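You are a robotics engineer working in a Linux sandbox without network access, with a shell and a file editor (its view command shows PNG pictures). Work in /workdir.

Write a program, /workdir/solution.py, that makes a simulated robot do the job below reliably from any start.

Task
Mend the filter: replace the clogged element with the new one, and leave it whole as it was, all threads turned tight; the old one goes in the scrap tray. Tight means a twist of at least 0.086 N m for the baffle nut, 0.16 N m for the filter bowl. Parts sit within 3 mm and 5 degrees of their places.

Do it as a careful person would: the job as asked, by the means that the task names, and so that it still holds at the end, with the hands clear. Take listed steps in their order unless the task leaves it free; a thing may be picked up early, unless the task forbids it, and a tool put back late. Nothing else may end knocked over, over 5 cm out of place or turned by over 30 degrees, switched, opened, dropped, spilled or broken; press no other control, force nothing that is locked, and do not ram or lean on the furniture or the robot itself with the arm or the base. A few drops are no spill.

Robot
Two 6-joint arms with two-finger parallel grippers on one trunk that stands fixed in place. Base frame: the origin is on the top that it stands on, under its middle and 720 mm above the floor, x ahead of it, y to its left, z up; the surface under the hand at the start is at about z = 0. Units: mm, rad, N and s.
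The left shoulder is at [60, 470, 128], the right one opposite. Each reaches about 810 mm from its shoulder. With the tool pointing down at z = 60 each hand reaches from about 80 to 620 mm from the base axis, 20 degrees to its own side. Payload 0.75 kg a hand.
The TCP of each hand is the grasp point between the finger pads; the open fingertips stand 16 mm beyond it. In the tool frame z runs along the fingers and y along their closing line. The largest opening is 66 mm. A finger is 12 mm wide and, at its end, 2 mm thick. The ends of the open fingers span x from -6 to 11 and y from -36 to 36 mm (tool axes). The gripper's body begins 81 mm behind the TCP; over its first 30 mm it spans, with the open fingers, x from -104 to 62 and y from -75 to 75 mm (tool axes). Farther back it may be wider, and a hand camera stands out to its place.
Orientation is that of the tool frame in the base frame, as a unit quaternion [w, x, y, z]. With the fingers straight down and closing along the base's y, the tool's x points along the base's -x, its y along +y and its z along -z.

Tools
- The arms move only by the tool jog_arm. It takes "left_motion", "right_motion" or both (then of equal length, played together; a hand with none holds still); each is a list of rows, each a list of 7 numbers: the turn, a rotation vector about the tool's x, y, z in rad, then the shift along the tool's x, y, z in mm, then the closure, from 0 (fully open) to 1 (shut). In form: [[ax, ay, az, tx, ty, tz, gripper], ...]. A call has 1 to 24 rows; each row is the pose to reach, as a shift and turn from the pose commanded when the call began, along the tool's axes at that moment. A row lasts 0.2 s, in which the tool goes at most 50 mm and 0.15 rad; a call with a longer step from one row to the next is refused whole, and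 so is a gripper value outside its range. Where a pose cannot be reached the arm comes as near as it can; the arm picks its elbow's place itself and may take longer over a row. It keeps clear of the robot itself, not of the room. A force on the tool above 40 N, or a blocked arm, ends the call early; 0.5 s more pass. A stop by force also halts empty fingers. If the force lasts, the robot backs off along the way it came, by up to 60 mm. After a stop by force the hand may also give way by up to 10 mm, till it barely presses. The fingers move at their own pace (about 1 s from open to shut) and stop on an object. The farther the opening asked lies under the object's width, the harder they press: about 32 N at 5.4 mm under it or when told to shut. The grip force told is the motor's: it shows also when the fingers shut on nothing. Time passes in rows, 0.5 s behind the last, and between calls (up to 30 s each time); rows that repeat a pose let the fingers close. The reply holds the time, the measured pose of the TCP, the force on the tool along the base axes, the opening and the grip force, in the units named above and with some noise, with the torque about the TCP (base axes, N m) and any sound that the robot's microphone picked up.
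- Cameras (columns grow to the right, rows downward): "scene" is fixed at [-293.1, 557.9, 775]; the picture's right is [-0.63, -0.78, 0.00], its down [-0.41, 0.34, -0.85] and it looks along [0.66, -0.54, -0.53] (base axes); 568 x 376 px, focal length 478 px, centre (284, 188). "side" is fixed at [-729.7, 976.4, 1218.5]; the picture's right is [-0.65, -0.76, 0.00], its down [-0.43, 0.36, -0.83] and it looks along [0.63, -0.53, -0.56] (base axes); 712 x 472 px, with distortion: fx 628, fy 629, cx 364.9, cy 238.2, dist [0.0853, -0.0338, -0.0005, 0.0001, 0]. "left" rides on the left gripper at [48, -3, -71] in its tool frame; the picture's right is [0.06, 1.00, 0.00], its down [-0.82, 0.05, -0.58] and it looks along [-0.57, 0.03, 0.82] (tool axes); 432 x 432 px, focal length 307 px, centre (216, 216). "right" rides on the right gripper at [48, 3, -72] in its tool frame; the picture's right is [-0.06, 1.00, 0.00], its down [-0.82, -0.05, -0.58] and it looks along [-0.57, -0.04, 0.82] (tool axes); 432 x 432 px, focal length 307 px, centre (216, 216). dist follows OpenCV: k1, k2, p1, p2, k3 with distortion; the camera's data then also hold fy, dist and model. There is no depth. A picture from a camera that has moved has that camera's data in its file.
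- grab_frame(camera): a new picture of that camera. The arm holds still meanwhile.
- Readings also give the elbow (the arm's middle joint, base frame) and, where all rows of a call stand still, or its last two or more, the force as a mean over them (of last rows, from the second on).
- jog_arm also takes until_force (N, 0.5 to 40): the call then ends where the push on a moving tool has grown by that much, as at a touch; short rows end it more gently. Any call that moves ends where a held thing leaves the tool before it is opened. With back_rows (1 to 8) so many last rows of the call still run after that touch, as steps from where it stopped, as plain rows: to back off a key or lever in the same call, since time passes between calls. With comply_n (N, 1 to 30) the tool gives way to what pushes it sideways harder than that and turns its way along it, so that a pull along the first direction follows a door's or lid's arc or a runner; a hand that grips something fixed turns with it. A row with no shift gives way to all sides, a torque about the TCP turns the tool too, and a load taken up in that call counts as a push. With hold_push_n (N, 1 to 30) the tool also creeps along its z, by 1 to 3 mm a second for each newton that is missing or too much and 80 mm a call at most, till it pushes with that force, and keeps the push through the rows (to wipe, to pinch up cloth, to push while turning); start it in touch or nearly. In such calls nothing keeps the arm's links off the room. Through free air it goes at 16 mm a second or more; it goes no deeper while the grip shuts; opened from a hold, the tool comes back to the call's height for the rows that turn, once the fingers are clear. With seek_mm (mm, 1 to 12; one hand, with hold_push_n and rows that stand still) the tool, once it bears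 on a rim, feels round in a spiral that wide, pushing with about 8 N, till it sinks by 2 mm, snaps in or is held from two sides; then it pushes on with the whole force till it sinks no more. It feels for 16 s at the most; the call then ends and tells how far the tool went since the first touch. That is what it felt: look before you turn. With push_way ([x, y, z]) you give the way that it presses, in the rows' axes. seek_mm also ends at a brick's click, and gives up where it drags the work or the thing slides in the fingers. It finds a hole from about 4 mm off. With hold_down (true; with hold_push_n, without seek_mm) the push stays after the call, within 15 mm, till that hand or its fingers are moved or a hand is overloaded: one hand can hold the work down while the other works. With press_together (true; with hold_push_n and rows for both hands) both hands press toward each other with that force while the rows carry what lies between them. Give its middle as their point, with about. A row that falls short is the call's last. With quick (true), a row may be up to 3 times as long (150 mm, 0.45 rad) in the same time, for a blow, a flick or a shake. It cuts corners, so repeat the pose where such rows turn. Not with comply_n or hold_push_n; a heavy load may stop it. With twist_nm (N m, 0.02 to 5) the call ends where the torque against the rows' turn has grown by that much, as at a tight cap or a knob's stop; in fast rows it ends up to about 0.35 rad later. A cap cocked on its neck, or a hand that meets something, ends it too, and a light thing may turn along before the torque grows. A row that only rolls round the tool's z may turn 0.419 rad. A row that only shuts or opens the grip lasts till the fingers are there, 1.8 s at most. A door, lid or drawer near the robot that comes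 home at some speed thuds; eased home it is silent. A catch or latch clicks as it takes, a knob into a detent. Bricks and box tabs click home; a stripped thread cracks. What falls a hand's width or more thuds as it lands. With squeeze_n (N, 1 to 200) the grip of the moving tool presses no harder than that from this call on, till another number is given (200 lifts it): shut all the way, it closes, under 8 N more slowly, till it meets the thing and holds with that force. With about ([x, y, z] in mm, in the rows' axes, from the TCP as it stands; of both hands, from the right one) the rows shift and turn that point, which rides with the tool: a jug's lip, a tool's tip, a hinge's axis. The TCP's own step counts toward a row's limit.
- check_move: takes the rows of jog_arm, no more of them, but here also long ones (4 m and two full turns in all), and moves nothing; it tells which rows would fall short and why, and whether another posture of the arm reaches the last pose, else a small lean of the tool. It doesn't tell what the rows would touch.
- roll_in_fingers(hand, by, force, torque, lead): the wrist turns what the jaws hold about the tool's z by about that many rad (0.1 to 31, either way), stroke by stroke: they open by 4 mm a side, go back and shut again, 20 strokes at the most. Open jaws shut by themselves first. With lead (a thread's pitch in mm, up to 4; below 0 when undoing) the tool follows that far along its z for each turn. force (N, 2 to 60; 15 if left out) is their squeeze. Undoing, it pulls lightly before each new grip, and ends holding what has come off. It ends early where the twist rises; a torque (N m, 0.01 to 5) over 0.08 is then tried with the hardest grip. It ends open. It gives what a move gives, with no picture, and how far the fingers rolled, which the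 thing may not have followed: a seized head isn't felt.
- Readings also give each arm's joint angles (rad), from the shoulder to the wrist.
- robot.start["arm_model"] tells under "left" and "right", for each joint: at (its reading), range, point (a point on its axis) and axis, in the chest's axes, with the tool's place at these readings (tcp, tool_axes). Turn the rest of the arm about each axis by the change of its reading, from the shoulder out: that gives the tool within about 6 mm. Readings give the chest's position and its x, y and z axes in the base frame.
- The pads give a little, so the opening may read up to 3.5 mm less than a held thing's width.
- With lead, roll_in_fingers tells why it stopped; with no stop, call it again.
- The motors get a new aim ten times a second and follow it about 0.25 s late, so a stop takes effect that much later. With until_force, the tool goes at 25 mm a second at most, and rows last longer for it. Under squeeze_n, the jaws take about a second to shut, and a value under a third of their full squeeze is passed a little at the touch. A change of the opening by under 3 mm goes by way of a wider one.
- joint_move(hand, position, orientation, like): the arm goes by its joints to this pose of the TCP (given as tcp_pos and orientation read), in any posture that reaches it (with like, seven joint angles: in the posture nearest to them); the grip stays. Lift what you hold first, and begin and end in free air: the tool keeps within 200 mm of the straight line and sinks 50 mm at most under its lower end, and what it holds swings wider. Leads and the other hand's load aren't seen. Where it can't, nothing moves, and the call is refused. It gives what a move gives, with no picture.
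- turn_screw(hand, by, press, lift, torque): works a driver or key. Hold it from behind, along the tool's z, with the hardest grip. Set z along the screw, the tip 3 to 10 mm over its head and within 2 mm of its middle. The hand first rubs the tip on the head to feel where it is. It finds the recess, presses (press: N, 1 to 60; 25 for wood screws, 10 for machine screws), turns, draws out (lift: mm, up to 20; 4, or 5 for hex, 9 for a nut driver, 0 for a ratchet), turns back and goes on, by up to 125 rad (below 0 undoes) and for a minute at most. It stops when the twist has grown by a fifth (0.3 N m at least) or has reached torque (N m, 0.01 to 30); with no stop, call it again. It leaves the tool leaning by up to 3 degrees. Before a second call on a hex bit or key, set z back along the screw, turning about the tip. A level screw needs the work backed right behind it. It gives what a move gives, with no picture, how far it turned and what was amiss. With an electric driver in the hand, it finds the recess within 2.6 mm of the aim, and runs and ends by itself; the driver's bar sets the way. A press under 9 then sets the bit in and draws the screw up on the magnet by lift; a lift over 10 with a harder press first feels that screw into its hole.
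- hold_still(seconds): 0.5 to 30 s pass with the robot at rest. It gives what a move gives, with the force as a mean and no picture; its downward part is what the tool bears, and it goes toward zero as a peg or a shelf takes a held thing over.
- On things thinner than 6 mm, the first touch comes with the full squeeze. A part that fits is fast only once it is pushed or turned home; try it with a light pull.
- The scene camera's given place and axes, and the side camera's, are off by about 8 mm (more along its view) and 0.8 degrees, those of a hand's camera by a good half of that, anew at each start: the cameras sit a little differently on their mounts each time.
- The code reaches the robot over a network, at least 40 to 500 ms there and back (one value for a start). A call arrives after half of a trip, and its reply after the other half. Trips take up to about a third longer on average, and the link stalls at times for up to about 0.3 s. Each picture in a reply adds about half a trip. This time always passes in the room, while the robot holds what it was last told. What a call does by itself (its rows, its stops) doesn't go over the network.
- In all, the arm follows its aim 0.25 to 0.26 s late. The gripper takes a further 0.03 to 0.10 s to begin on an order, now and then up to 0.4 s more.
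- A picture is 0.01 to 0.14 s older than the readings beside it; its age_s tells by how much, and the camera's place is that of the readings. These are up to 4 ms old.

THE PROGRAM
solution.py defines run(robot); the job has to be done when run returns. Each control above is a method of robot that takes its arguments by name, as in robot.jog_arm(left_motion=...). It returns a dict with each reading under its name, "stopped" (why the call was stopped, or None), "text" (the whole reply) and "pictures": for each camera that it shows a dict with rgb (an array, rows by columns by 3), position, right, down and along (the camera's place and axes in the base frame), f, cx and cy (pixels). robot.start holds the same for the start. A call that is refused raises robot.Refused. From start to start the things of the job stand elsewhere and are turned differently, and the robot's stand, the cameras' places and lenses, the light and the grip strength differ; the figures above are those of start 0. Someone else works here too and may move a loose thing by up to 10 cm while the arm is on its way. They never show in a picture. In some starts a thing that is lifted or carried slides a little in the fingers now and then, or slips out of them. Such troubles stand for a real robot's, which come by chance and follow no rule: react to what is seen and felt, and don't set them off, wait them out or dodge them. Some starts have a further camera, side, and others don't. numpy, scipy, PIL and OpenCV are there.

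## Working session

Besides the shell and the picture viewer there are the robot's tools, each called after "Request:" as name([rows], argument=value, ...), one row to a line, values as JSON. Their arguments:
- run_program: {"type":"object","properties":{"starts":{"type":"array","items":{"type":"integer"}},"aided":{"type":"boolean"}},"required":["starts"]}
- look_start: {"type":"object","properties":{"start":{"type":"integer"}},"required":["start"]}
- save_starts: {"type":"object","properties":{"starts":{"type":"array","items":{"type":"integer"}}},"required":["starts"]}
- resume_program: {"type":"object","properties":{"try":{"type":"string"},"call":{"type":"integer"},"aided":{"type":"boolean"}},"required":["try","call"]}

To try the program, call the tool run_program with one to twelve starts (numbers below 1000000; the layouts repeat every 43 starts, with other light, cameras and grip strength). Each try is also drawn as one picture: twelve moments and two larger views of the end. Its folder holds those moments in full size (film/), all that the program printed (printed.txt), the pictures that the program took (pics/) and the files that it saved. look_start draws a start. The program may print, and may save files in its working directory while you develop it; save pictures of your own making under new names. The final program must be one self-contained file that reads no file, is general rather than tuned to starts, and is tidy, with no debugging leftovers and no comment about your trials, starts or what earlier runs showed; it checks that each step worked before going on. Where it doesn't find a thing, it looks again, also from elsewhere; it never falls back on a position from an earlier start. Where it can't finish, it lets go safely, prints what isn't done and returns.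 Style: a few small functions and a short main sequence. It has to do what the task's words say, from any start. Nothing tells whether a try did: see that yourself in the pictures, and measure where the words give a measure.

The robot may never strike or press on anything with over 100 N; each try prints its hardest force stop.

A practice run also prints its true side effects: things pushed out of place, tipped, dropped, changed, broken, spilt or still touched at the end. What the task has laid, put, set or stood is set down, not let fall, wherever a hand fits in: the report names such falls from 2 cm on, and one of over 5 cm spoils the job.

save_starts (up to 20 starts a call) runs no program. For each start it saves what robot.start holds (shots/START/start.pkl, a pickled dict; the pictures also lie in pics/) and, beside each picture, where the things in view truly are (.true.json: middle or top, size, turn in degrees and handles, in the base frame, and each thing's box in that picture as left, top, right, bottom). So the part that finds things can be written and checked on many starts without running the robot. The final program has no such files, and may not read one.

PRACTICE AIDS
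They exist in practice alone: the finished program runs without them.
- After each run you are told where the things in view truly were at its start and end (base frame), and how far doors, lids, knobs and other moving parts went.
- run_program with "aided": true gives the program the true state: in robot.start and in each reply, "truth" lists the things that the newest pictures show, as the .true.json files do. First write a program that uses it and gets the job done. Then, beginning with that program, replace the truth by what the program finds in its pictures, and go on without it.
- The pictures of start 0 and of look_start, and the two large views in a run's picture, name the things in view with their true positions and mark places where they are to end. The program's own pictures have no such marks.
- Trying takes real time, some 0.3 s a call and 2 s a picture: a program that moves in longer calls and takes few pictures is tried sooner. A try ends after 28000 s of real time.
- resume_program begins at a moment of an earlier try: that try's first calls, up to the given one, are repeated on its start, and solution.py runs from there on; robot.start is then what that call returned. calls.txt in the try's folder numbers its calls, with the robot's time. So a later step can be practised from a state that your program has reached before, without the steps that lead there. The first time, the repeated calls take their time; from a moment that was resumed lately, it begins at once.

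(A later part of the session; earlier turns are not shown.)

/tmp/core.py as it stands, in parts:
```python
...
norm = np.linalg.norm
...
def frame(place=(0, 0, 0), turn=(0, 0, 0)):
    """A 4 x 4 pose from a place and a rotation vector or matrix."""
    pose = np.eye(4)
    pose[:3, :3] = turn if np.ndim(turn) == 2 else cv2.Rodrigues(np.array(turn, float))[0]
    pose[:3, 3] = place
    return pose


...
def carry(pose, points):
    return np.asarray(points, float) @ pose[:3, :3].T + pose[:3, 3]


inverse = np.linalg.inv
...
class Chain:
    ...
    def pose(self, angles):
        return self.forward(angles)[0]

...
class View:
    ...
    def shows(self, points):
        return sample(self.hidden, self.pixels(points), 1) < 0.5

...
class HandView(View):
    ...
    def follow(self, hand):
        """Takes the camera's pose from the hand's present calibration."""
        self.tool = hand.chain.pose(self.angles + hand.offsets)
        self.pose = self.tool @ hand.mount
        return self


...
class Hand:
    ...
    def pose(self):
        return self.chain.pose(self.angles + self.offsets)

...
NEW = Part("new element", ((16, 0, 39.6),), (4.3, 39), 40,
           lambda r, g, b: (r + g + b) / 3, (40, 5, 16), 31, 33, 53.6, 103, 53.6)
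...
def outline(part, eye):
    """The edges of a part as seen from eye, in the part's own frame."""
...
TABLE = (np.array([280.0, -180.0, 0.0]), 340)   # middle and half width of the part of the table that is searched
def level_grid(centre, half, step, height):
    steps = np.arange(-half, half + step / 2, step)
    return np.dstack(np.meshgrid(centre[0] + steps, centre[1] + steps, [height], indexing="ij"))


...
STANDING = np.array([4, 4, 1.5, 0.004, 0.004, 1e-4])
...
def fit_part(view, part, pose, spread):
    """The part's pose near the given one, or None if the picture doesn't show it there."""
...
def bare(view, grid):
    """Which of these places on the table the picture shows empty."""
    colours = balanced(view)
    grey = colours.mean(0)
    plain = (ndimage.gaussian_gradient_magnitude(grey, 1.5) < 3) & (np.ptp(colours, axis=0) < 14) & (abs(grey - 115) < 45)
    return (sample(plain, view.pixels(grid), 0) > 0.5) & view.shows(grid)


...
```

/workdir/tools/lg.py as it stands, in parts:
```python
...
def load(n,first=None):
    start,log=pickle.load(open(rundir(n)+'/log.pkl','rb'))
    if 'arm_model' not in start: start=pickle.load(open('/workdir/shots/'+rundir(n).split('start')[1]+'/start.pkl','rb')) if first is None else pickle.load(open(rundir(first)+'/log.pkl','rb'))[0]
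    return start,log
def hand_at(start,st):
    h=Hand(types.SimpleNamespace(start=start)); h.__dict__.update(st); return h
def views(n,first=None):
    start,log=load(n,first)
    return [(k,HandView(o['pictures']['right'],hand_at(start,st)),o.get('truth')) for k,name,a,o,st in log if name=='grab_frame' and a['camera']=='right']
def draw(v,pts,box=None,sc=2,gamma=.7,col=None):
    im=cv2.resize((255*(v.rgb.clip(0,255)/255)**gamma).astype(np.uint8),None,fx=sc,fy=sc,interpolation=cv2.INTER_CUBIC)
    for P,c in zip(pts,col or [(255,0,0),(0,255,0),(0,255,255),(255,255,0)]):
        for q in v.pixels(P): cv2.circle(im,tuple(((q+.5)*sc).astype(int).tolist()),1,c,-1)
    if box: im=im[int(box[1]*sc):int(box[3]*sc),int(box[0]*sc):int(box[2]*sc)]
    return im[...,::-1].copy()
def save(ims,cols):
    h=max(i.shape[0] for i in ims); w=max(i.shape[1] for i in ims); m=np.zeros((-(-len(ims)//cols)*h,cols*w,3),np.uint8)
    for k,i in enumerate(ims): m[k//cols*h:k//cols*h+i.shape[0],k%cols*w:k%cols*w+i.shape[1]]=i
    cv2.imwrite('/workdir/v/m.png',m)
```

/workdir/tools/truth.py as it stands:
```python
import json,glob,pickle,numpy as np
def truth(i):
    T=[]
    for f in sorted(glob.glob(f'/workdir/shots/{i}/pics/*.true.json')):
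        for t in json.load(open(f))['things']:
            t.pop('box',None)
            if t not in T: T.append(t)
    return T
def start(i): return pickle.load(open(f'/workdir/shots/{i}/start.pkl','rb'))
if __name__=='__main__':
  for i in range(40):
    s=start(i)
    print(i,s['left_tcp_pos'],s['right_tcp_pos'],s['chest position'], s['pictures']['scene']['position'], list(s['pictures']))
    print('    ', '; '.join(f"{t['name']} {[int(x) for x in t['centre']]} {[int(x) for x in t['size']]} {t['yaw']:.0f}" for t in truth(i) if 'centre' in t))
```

View /workdir/v/m.png

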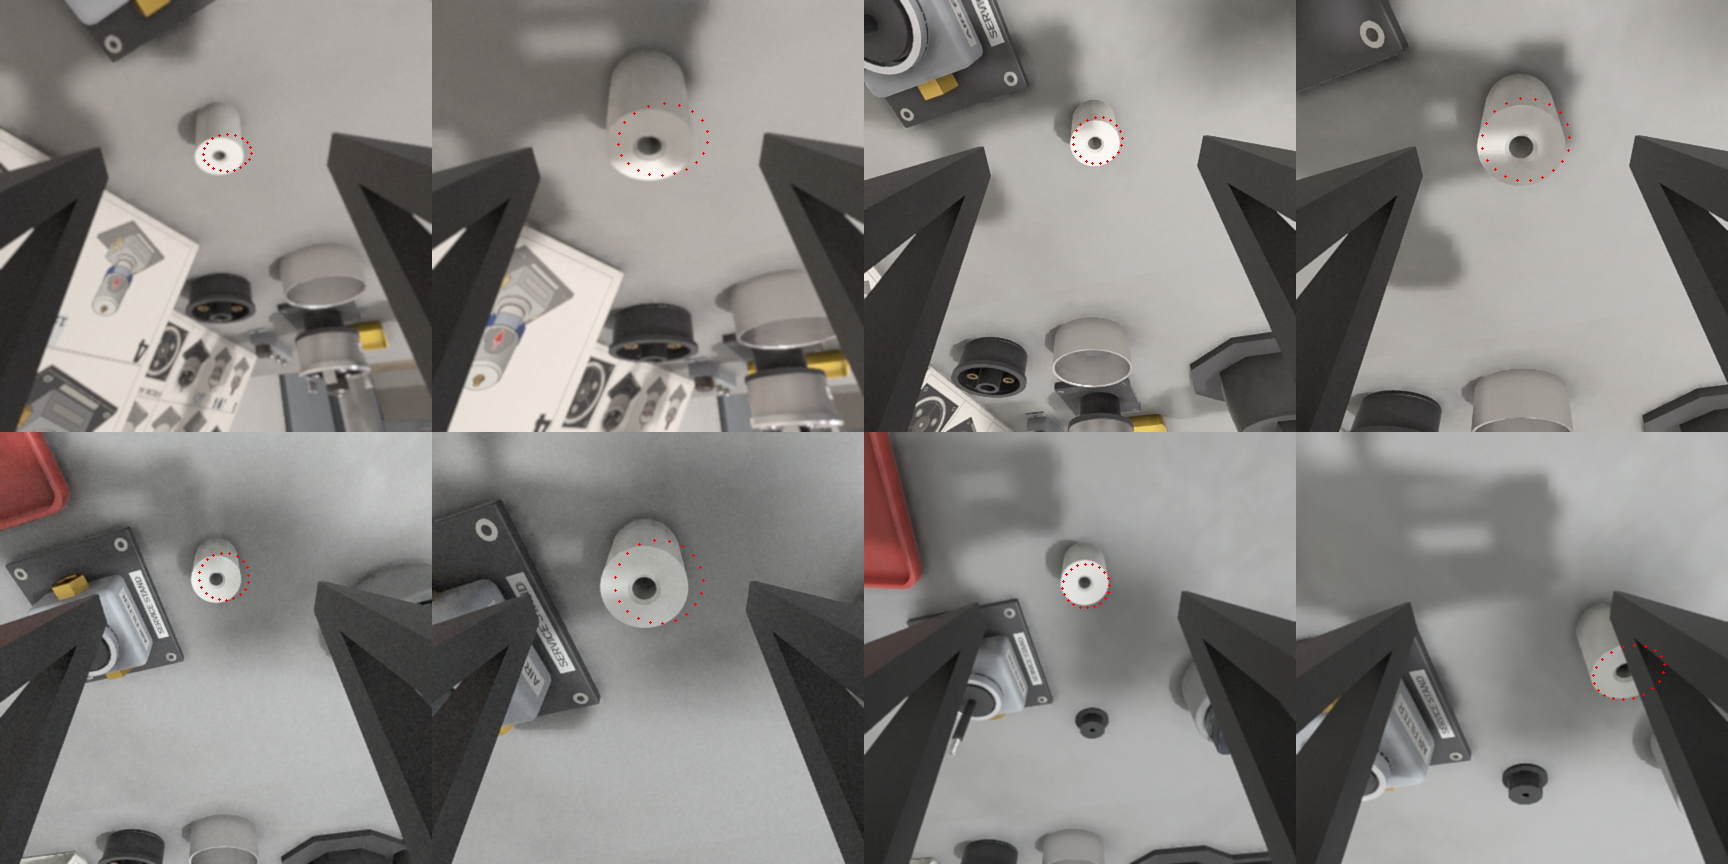

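View /workdir/runs/017_start3/film.png

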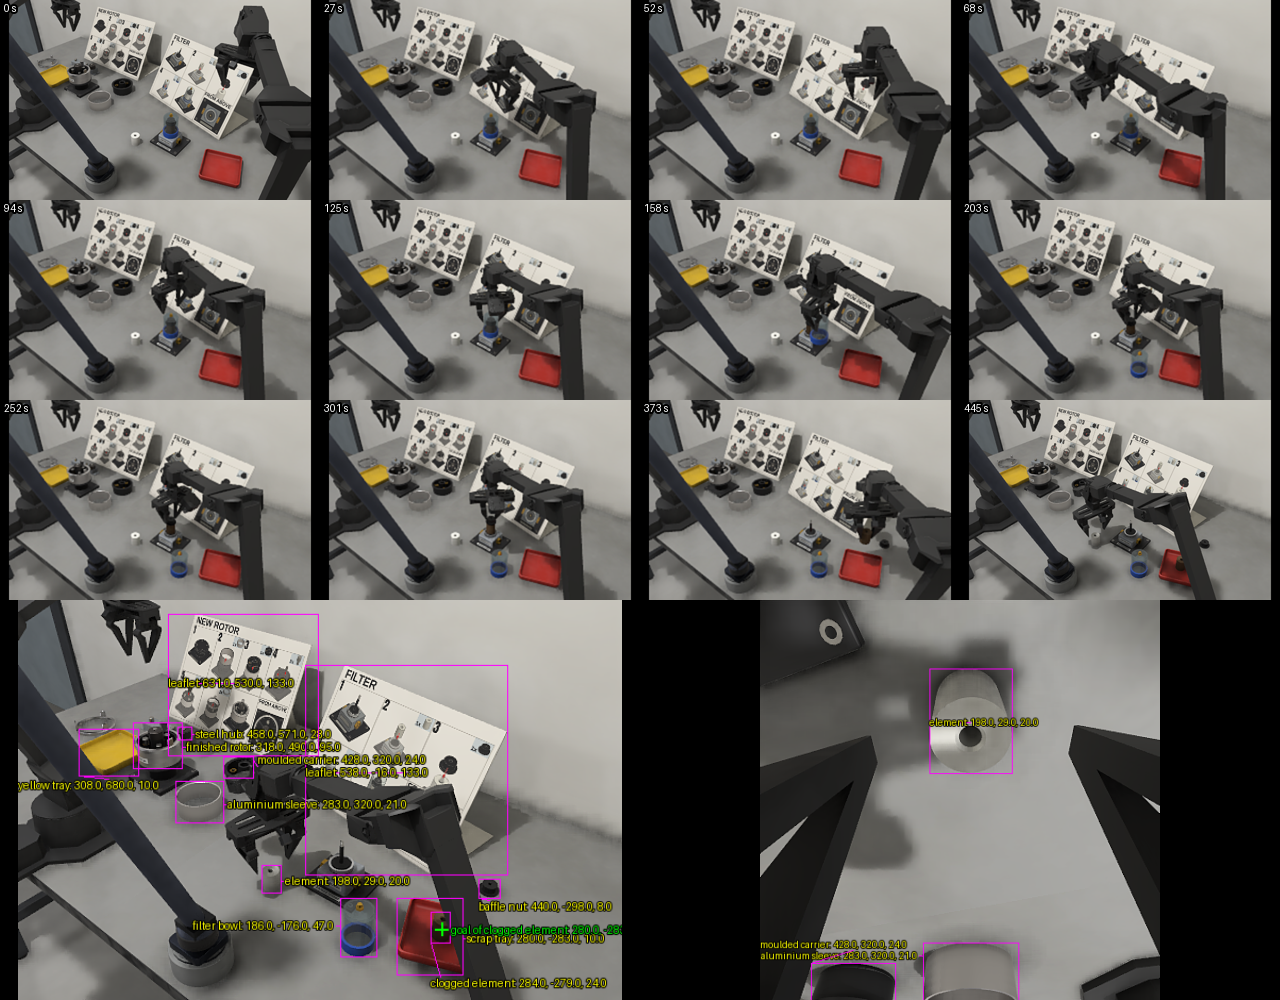

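```bash
cd /workdir && python3 tools/truth.py | grep -v '^[0-9]' | cut -c1-420 | head -12
```

```text
     element [348, -191, 20] [32, 32, 40] 90; baffle nut [283, -70, 102] [38, 38, 16] -90; filter bowl [283, -70, 89] [58, 58, 93] -90; clogged element [283, -70, 74] [32, 32, 40] -90; finished rotor [318, 490, 95] [107, 107, 78] -90; steel hub [458, 571, 28] [34, 34, 43] -90; scrap tray [328, -340, 10] [130, 130, 20] -90; moulded carrier [428, 320, 24] [100, 100, 48] -90; leaflet [631, 530, 133] [420, 193, 265] -90;
     element [317, 52, 20] [32, 32, 40] -35; baffle nut [283, -70, 102] [38, 38, 16] -90; filter bowl [283, -70, 89] [58, 58, 93] -90; clogged element [283, -70, 74] [32, 32, 40] -90; finished rotor [318, 490, 95] [107, 107, 78] -90; steel hub [458, 571, 28] [34, 34, 43] -90; scrap tray [364, -209, 10] [130, 130, 20] -82; moulded carrier [428, 320, 24] [100, 100, 48] -90; leaflet [632, 530, 133] [420, 193, 265] -90; 
     element [297, 61, 20] [32, 32, 40] -74; baffle nut [283, -70, 102] [38, 38, 16] -90; filter bowl [283, -70, 89] [58, 58, 93] -90; clogged element [283, -70, 74] [32, 32, 40] -90; finished rotor [318, 490, 95] [107, 107, 78] -90; steel hub [458, 571, 28] [34, 34, 43] -90; moulded carrier [428, 320, 24] [100, 100, 48] -90; leaflet [631, 530, 133] [420, 193, 265] -90; scrap tray [274, -204, 10] [130, 130, 20] -2; a
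     element [198, 29, 20] [32, 32, 40] -146; baffle nut [283, -70, 102] [38, 38, 16] -90; filter bowl [283, -70, 89] [58, 58, 93] -90; clogged element [283, -70, 74] [32, 32, 40] -90; finished rotor [318, 490, 95] [107, 107, 78] -90; scrap tray [280, -283, 10] [130, 130, 20] -160; aluminium sleeve [283, 320, 21] [100, 100, 42] -90; steel hub [458, 571, 28] [34, 34, 43] -90; moulded carrier [428, 320, 24] [100, 100, 
     element [153, -99, 20] [32, 32, 40] 122; baffle nut [233, -20, 102] [38, 38, 16] -90; filter bowl [233, -20, 89] [58, 58, 93] -90; clogged element [233, -20, 74] [32, 32, 40] -90; finished rotor [268, 540, 95] [107, 107, 78] -90; aluminium sleeve [233, 370, 21] [100, 100, 42] -90; moulded carrier [378, 370, 24] [100, 100, 48] -90; steel hub [408, 621, 28] [34, 34, 43] -90; scrap tray [278, -290, 10] [130, 130, 2
     element [320, -147, 20] [32, 32, 40] -79; baffle nut [233, -20, 102] [38, 38, 16] -90; filter bowl [233, -20, 89] [58, 58, 93] -90; clogged element [233, -20, 74] [32, 32, 40] -90; finished rotor [268, 540, 95] [107, 107, 78] -90; aluminium sleeve [233, 370, 21] [100, 100, 42] -90; moulded carrier [378, 370, 24] [100, 100, 48] -90; steel hub [408, 621, 28] [34, 34, 43] -90; leaflet [582, 580, 133] [420, 193, 265
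     element [161, -214, 20] [32, 32, 40] -16; baffle nut [233, -20, 102] [38, 38, 16] -90; filter bowl [233, -20, 89] [58, 58, 93] -90; clogged element [233, -20, 74] [32, 32, 40] -90; finished rotor [268, 540, 95] [107, 107, 78] -90; aluminium sleeve [233, 370, 21] [100, 100, 42] -90; moulded carrier [378, 370, 24] [100, 100, 48] -90; steel hub [408, 621, 28] [34, 34, 43] -90; scrap tray [278, -290, 10] [130, 130, 
     element [131, -90, 20] [32, 32, 40] -60; baffle nut [233, -70, 102] [38, 38, 16] -90; filter bowl [233, -70, 89] [58, 58, 93] -90; clogged element [233, -70, 74] [32, 32, 40] -90; finished rotor [268, 490, 95] [107, 107, 78] -90; steel hub [408, 571, 28] [34, 34, 43] -90; aluminium sleeve [233, 320, 21] [100, 100, 42] -90; moulded carrier [378, 320, 24] [100, 100, 48] -90; leaflet [582, 530, 133] [420, 193, 265]
     element [243, -160, 20] [32, 32, 40] -125; baffle nut [283, -20, 102] [38, 38, 16] -90; filter bowl [283, -20, 89] [58, 58, 93] -90; clogged element [283, -20, 74] [32, 32, 40] -90; finished rotor [318, 540, 95] [107, 107, 78] -90; aluminium sleeve [283, 370, 21] [100, 100, 42] -90; moulded carrier [428, 370, 24] [100, 100, 48] -90; scrap tray [328, -290, 10] [130, 130, 20] -90; steel hub [458, 621, 28] [34, 34,
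     element [356, -187, 20] [32, 32, 40] -143; baffle nut [283, -70, 102] [38, 38, 16] -90; filter bowl [283, -70, 89] [58, 58, 93] -90; clogged element [283, -70, 74] [32, 32, 40] -90; finished rotor [318, 490, 95] [107, 107, 78] -90; steel hub [458, 571, 28] [34, 34, 43] -90; moulded carrier [428, 320, 24] [100, 100, 48] -90; leaflet [631, 530, 133] [420, 193, 265] -90; aluminium sleeve [283, 320, 21] [100, 100, 4
     element [123, -147, 20] [32, 32, 40] -176; baffle nut [233, -70, 102] [38, 38, 16] -90; filter bowl [233, -70, 89] [58, 58, 93] -90; clogged element [233, -70, 74] [32, 32, 40] -90; finished rotor [268, 490, 95] [107, 107, 78] -90; steel hub [408, 571, 28] [34, 34, 43] -90; aluminium sleeve [233, 320, 21] [100, 100, 42] -90; moulded carrier [378, 320, 24] [100, 100, 48] -90; leaflet [582, 530, 133] [420, 193, 26
     element [376, -181, 20] [32, 32, 40] -51; baffle nut [283, -70, 102] [38, 38, 16] -90; filter bowl [283, -70, 89] [58, 58, 93] -90; clogged element [283, -70, 74] [32, 32, 40] -90; finished rotor [318, 490, 95] [107, 107, 78] -90; aluminium sleeve [283, 320, 21] [100, 100, 42] -90; steel hub [458, 571, 28] [34, 34, 43] -90; moulded carrier [428, 320, 24] [100, 100, 48] -90; scrap tray [328, -340, 10] [130, 130, 
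```

```bash
cd /workdir && cat > /tmp/a.py <<'E'
import sys; sys.path.insert(0,'tools')
from lg import *
start,log=load((17,3))
last=None
for k,name,a,o,st in log:
    for t in o.get('truth') or []:
        if t['name']=='leaflet' and t['centre'][1]<300:
            cur=(t['centre'],t['yaw'],t['tilt'])
            if cur!=last: print(k,name,cur,o.get('right_tcp_pos'),t); last=cur
print([ (k,np.round(o['right_tcp_pos']).tolist()) for k,name,a,o,st in log[:60] if 'right_tcp_pos' in o and len(a.get('right_motion',[]))>2])
start,log=load((17,5))
for k,name,a,o,st in log[250:]:
    if 'right_tcp_pos' in o: print(k,o['right_tcp_pos'],o['right_ft_force'],len(a['right_motion']))
    for t in o.get('truth') or []:
        if t['name'] in('filter bowl','element'): print('   ',k,t['name'],t['centre'],t['tilt'])
h=hand_at(start,log[-1][4]); print(h.pose())
E
python3 /tmp/a.py
```

```text
1 jog_arm ([536.0, -24.0, 133.0], -101.0, 0) [206.8, -121.9, 230.6] {'name': 'leaflet', 'centre': [536.0, -24.0, 133.0], 'size': [420.0, 193.0, 265.0], 'yaw': -101.0, 'tilt': 0, 'foot_top_z': [0.0, 265.0]}
165 jog_arm ([540.0, -21.0, 133.0], -100.0, 0) [441.5, -301.4, 45.2] {'name': 'leaflet', 'centre': [540.0, -21.0, 133.0], 'size': [420.0, 193.0, 265.0], 'yaw': -100.0, 'tilt': 0, 'foot_top_z': [0.0, 265.0]}
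185 jog_arm ([538.0, -16.0, 133.0], -101.0, 0) [442.4, -300.0, 159.5] {'name': 'leaflet', 'centre': [538.0, -16.0, 133.0], 'size': [420.0, 193.0, 265.0], 'yaw': -101.0, 'tilt': 0, 'foot_top_z': [0.0, 265.0]}
[(1, [207.0, -122.0, 231.0]), (4, [255.0, -68.0, 185.0]), (7, [248.0, -87.0, 175.0]), (10, [271.0, -104.0, 179.0]), (13, [298.0, -123.0, 182.0]), (16, [315.0, -98.0, 185.0]), (19, [262.0, -148.0, 200.0]), (22, [281.0, -455.0, 252.0]), (25, [186.0, -286.0, 248.0]), (28, [202.0, -123.0, 249.0]), (31, [345.0, -232.0, 248.0]), (34, [428.0, -404.0, 251.0]), (37, [377.0, -123.0, 234.0]), (40, [277.0, -56.0, 233.0]), (43, [169.0, -15.0, 230.0]), (46, [268.0, -321.0, 161.0]), (49, [194.0, -14.0, 158.0]), (52, [194.0, -13.0, 170.0]), (53, [262.0, -58.0, 161.0]), (54, [288.0, -75.0, 162.0]), (55, [287.0, -74.0, 162.0]), (56, [287.0, -75.0, 165.0]), (57, [289.0, -76.0, 166.0])]
    251 element [269.0, -222.0, 20.0] 0
    251 filter bowl [290.0, -274.0, 47.0] 0
252 [164.5, -256.8, 256.5] [-3.0, -7.0, -7.0] 11
    252 element [269.0, -222.0, 20.0] 0
    252 filter bowl [290.0, -274.0, 47.0] 0
253 [164.6, -256.6, 256.8] [-2.8, -7.3, -5.0] 2
    253 element [269.0, -222.0, 20.0] 0
    253 filter bowl [290.0, -274.0, 47.0] 0
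    254 element [269.0, -222.0, 20.0] 0
    254 filter bowl [290.0, -274.0, 47.0] 0
255 [239.6, -240.3, 166.9] [0.4, 2.7, 5.6] 6
    255 element [269.0, -222.0, 20.0] 0
    255 filter bowl [290.0, -274.0, 47.0] 0
256 [239.7, -240.5, 166.5] [-1.2, 0.6, 3.6] 2
    256 element [269.0, -222.0, 20.0] 0
    256 filter bowl [290.0, -274.0, 47.0] 0
    257 element [269.0, -222.0, 20.0] 0
    257 filter bowl [290.0, -274.0, 47.0] 0
258 [257.1, -216.6, 165.0] [-5.9, -8.4, -4.1] 4
    258 element [269.0, -222.0, 20.0] 0
    258 filter bowl [290.0, -274.0, 47.0] 0
259 [267.0, -210.2, 103.1] [-0.7, 1.2, 6.1] 5
    259 element [269.0, -222.0, 20.0] 0
    259 filter bowl [293.0, -269.0, 49.0] 7
260 [266.8, -210.3, 103.2] [1.3, 1.7, 2.8] 2
    260 element [269.0, -222.0, 20.0] 0
    260 filter bowl [293.0, -269.0, 49.0] 7
    261 element [269.0, -222.0, 20.0] 0
    261 filter bowl [293.0, -269.0, 49.0] 7
[[  -0.63   -0.78    0.04  277.67]
 [  -0.77    0.63    0.04 -231.35]
 [  -0.05   -0.     -1.     97.5 ]
 [   0.      0.      0.      1.  ]]
```

```bash
cd /workdir && cat > tools/maps.py <<'E'
import sys; sys.path.insert(0,'/workdir/tools')
from lg import *
def bench_views(n):
    start,log=load(n)
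    V=[v for k,v,t in views(n)][:15]
    h=hand_at(start,log[60][4])
    return h,[v.follow(h) for v in V],start
if __name__=='__main__':
  ims=[]
  for st in (2,3,5,7,10,12,23,40):
    h,V,start=bench_views((17,st))
    print(st,h.chain.points[0],start['chest position'])
    grid=level_grid(*TABLE,5,0)
    n=sum(bare(v,grid) for v in V); s=sum(v.shows(grid) for v in V)
    im=np.dstack([(n>0)*120,255*n/np.maximum(s,1),(s>0)*120]).astype(np.uint8)[::-1,::-1]
    ims.append(cv2.resize(im,None,fx=3,fy=3,interpolation=0))
  save(ims,4); print(start['arm_model']['right']['range'],h.chain.points)
E
python3 tools/maps.py
```

```text
2 [  60.  -469.9   80. ] [0.0, 0.1, 128.0]
3 [  59.9 -470.1   80. ] [-0.1, -0.1, 128.0]
5 [  59.9 -469.9   80.2] [-0.1, 0.1, 128.2]
7 [  59.9 -469.9   80. ] [-0.1, 0.1, 128.0]
10 [  60.1 -469.9   79.8] [0.1, 0.1, 127.8]
12 [  60.  -470.2   80.1] [0.0, -0.2, 128.1]
23 [  60. -470.   80.] [-0.0, -0.0, 128.0]
40 [  60.  -470.1   79.9] [0.0, -0.1, 127.9]
[[-3.05433, 3.05433], [-1.81514, 1.22173], [0.0, 0.0], [0.03491, 3.10669], [-3.05433, 3.05433], [-1.8326, 2.19911], [-3.05433, 3.05433]] [[  60.  -470.1   79.9]
 [  60.  -470.1  127.9]
 [  54.1 -472.4  433.7]
 [ 233.6 -402.8  488. ]
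 [ 323.3 -368.   515.1]
 [ 322.6 -368.6  410.4]]
```

View /workdir/v/m.png

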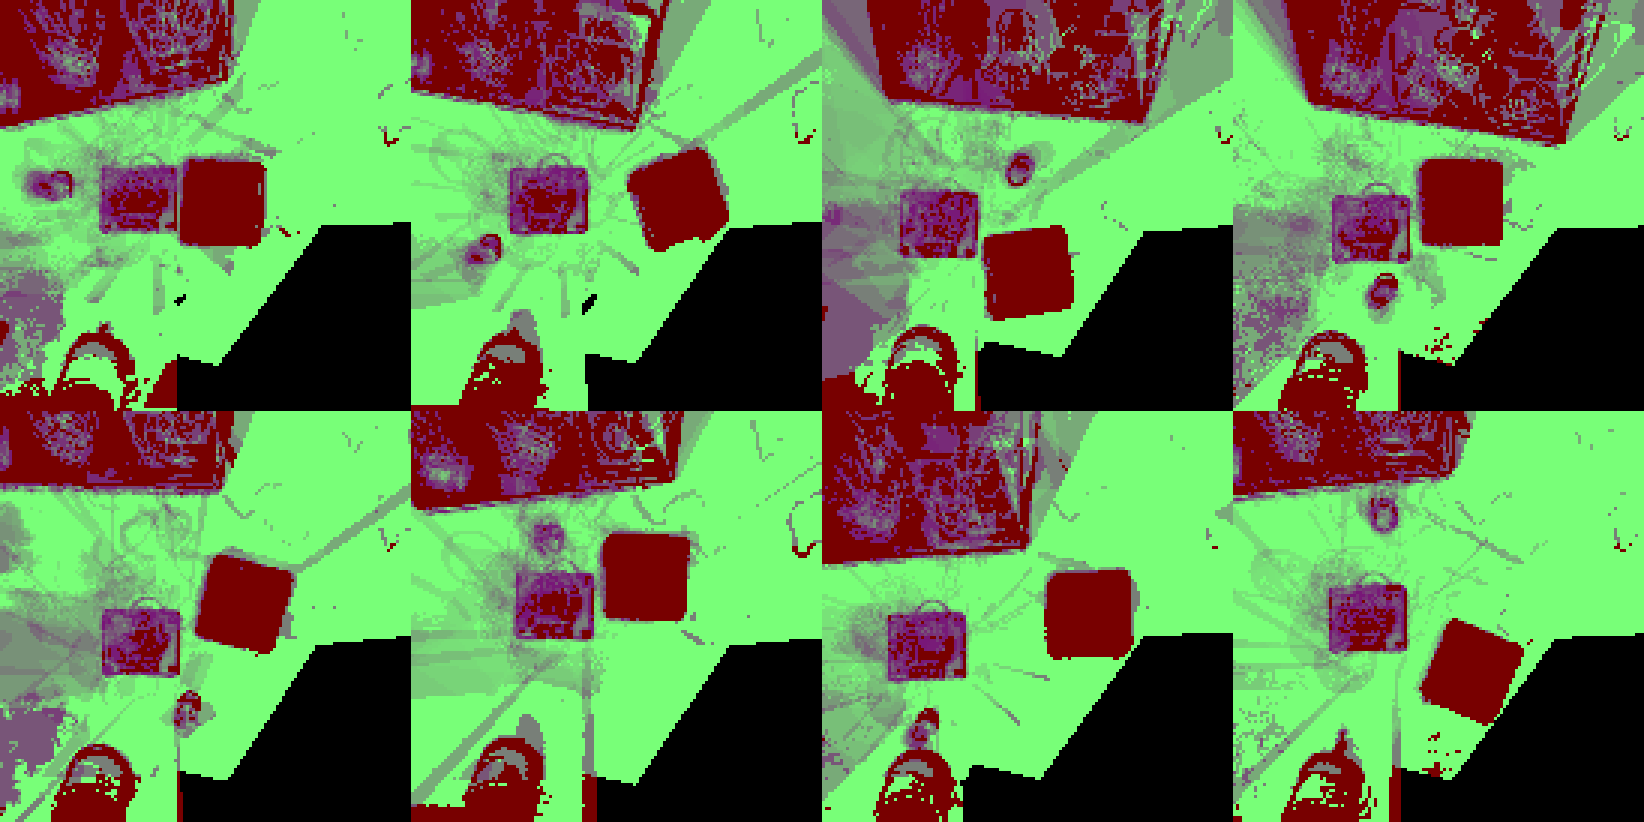

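```bash
cd /workdir && cat > /tmp/a.py <<'E'
import sys; sys.path.insert(0,'tools')
from lg import *
ims=[]
for st,p in ((2,(302.4,59.5,0)),(3,(200.2,29.8,0))):
    V=[(k,v) for k,v,t in views((17,st)) if k>210 and v.tool[2,3]<90 and norm(v.tool[:2,3]-p[:2])<30][:3]
    for k,v in V:
        for d in ((0,0,0),(3,-2,0),(25,10,0)):
            pose=fit_part(v,NEW,frame(np.add(p,d)),STANDING)
        pose=fit_part(v,NEW,frame(p),STANDING)
        if pose is not None: ims.append(draw(v,[carry(pose,outline(NEW,(inverse(pose)@v.pose)[:3,3])[:,:3])],box=(140,30,300,220),sc=3))
save(ims,3)
E
python3 /tmp/a.py
```

```text
      fit 0 new element 0.77 [301.81  59.69   1.95] [-0.13 -0.24]
      fit 0 new element 0.78 [301.82  59.7    1.95] [-0.16 -0.23]
      fit 0 new element 0.12 [316.13  76.97   0.18] [0.04 0.06]
      fit 0 new element 0.77 [301.81  59.69   1.95] [-0.13 -0.24]
      fit 0 new element 0.81 [301.98  59.64   1.61] [-0.09 -0.27]
      fit 0 new element 0.81 [301.98  59.63   1.63] [-0.09 -0.27]
      fit 0 new element 0.15 [316.15  77.15   0.  ] [0.12 0.03]
      fit 0 new element 0.81 [301.98  59.64   1.61] [-0.09 -0.27]
      fit 0 new element 0.8 [302.08  59.79   1.77] [-0.06 -0.32]
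      fit 0 new element 0.78 [302.08  59.79   1.76] [-0.05 -0.3 ]
      fit 0 new element 0.16 [317.54  79.2   -2.02] [-0.03  0.02]
      fit 0 new element 0.8 [302.08  59.79   1.77] [-0.06 -0.32]
      fit 0 new element 0.94 [200.04  30.1    1.78] [ 0.04 -0.02]
      fit 0 new element 0.94 [200.04  30.11   1.77] [ 0.05 -0.01]
      fit 0 new element 0.14 [232.35  44.74   2.22] [0.04 0.06]
      fit 0 new element 0.94 [200.04  30.1    1.78] [ 0.04 -0.02]
      fit 0 new element 0.93 [200.22  30.02   1.58] [-0.05 -0.06]
      fit 0 new element 0.93 [200.22  30.02   1.58] [-0.04 -0.07]
      fit 0 new element 0.2 [220.75  31.42  -0.59] [0.06 0.02]
      fit 0 new element 0.93 [200.22  30.02   1.58] [-0.05 -0.06]
      fit 0 new element 0.92 [199.94  30.09   1.24] [ 0.05 -0.11]
      fit 0 new element 0.92 [199.93  30.09   1.27] [ 0.05 -0.11]
      fit 0 new element 0.2 [219.47  32.72  -0.18] [0.11 0.09]
      fit 0 new element 0.92 [199.94  30.09   1.24] [ 0.05 -0.11]
```

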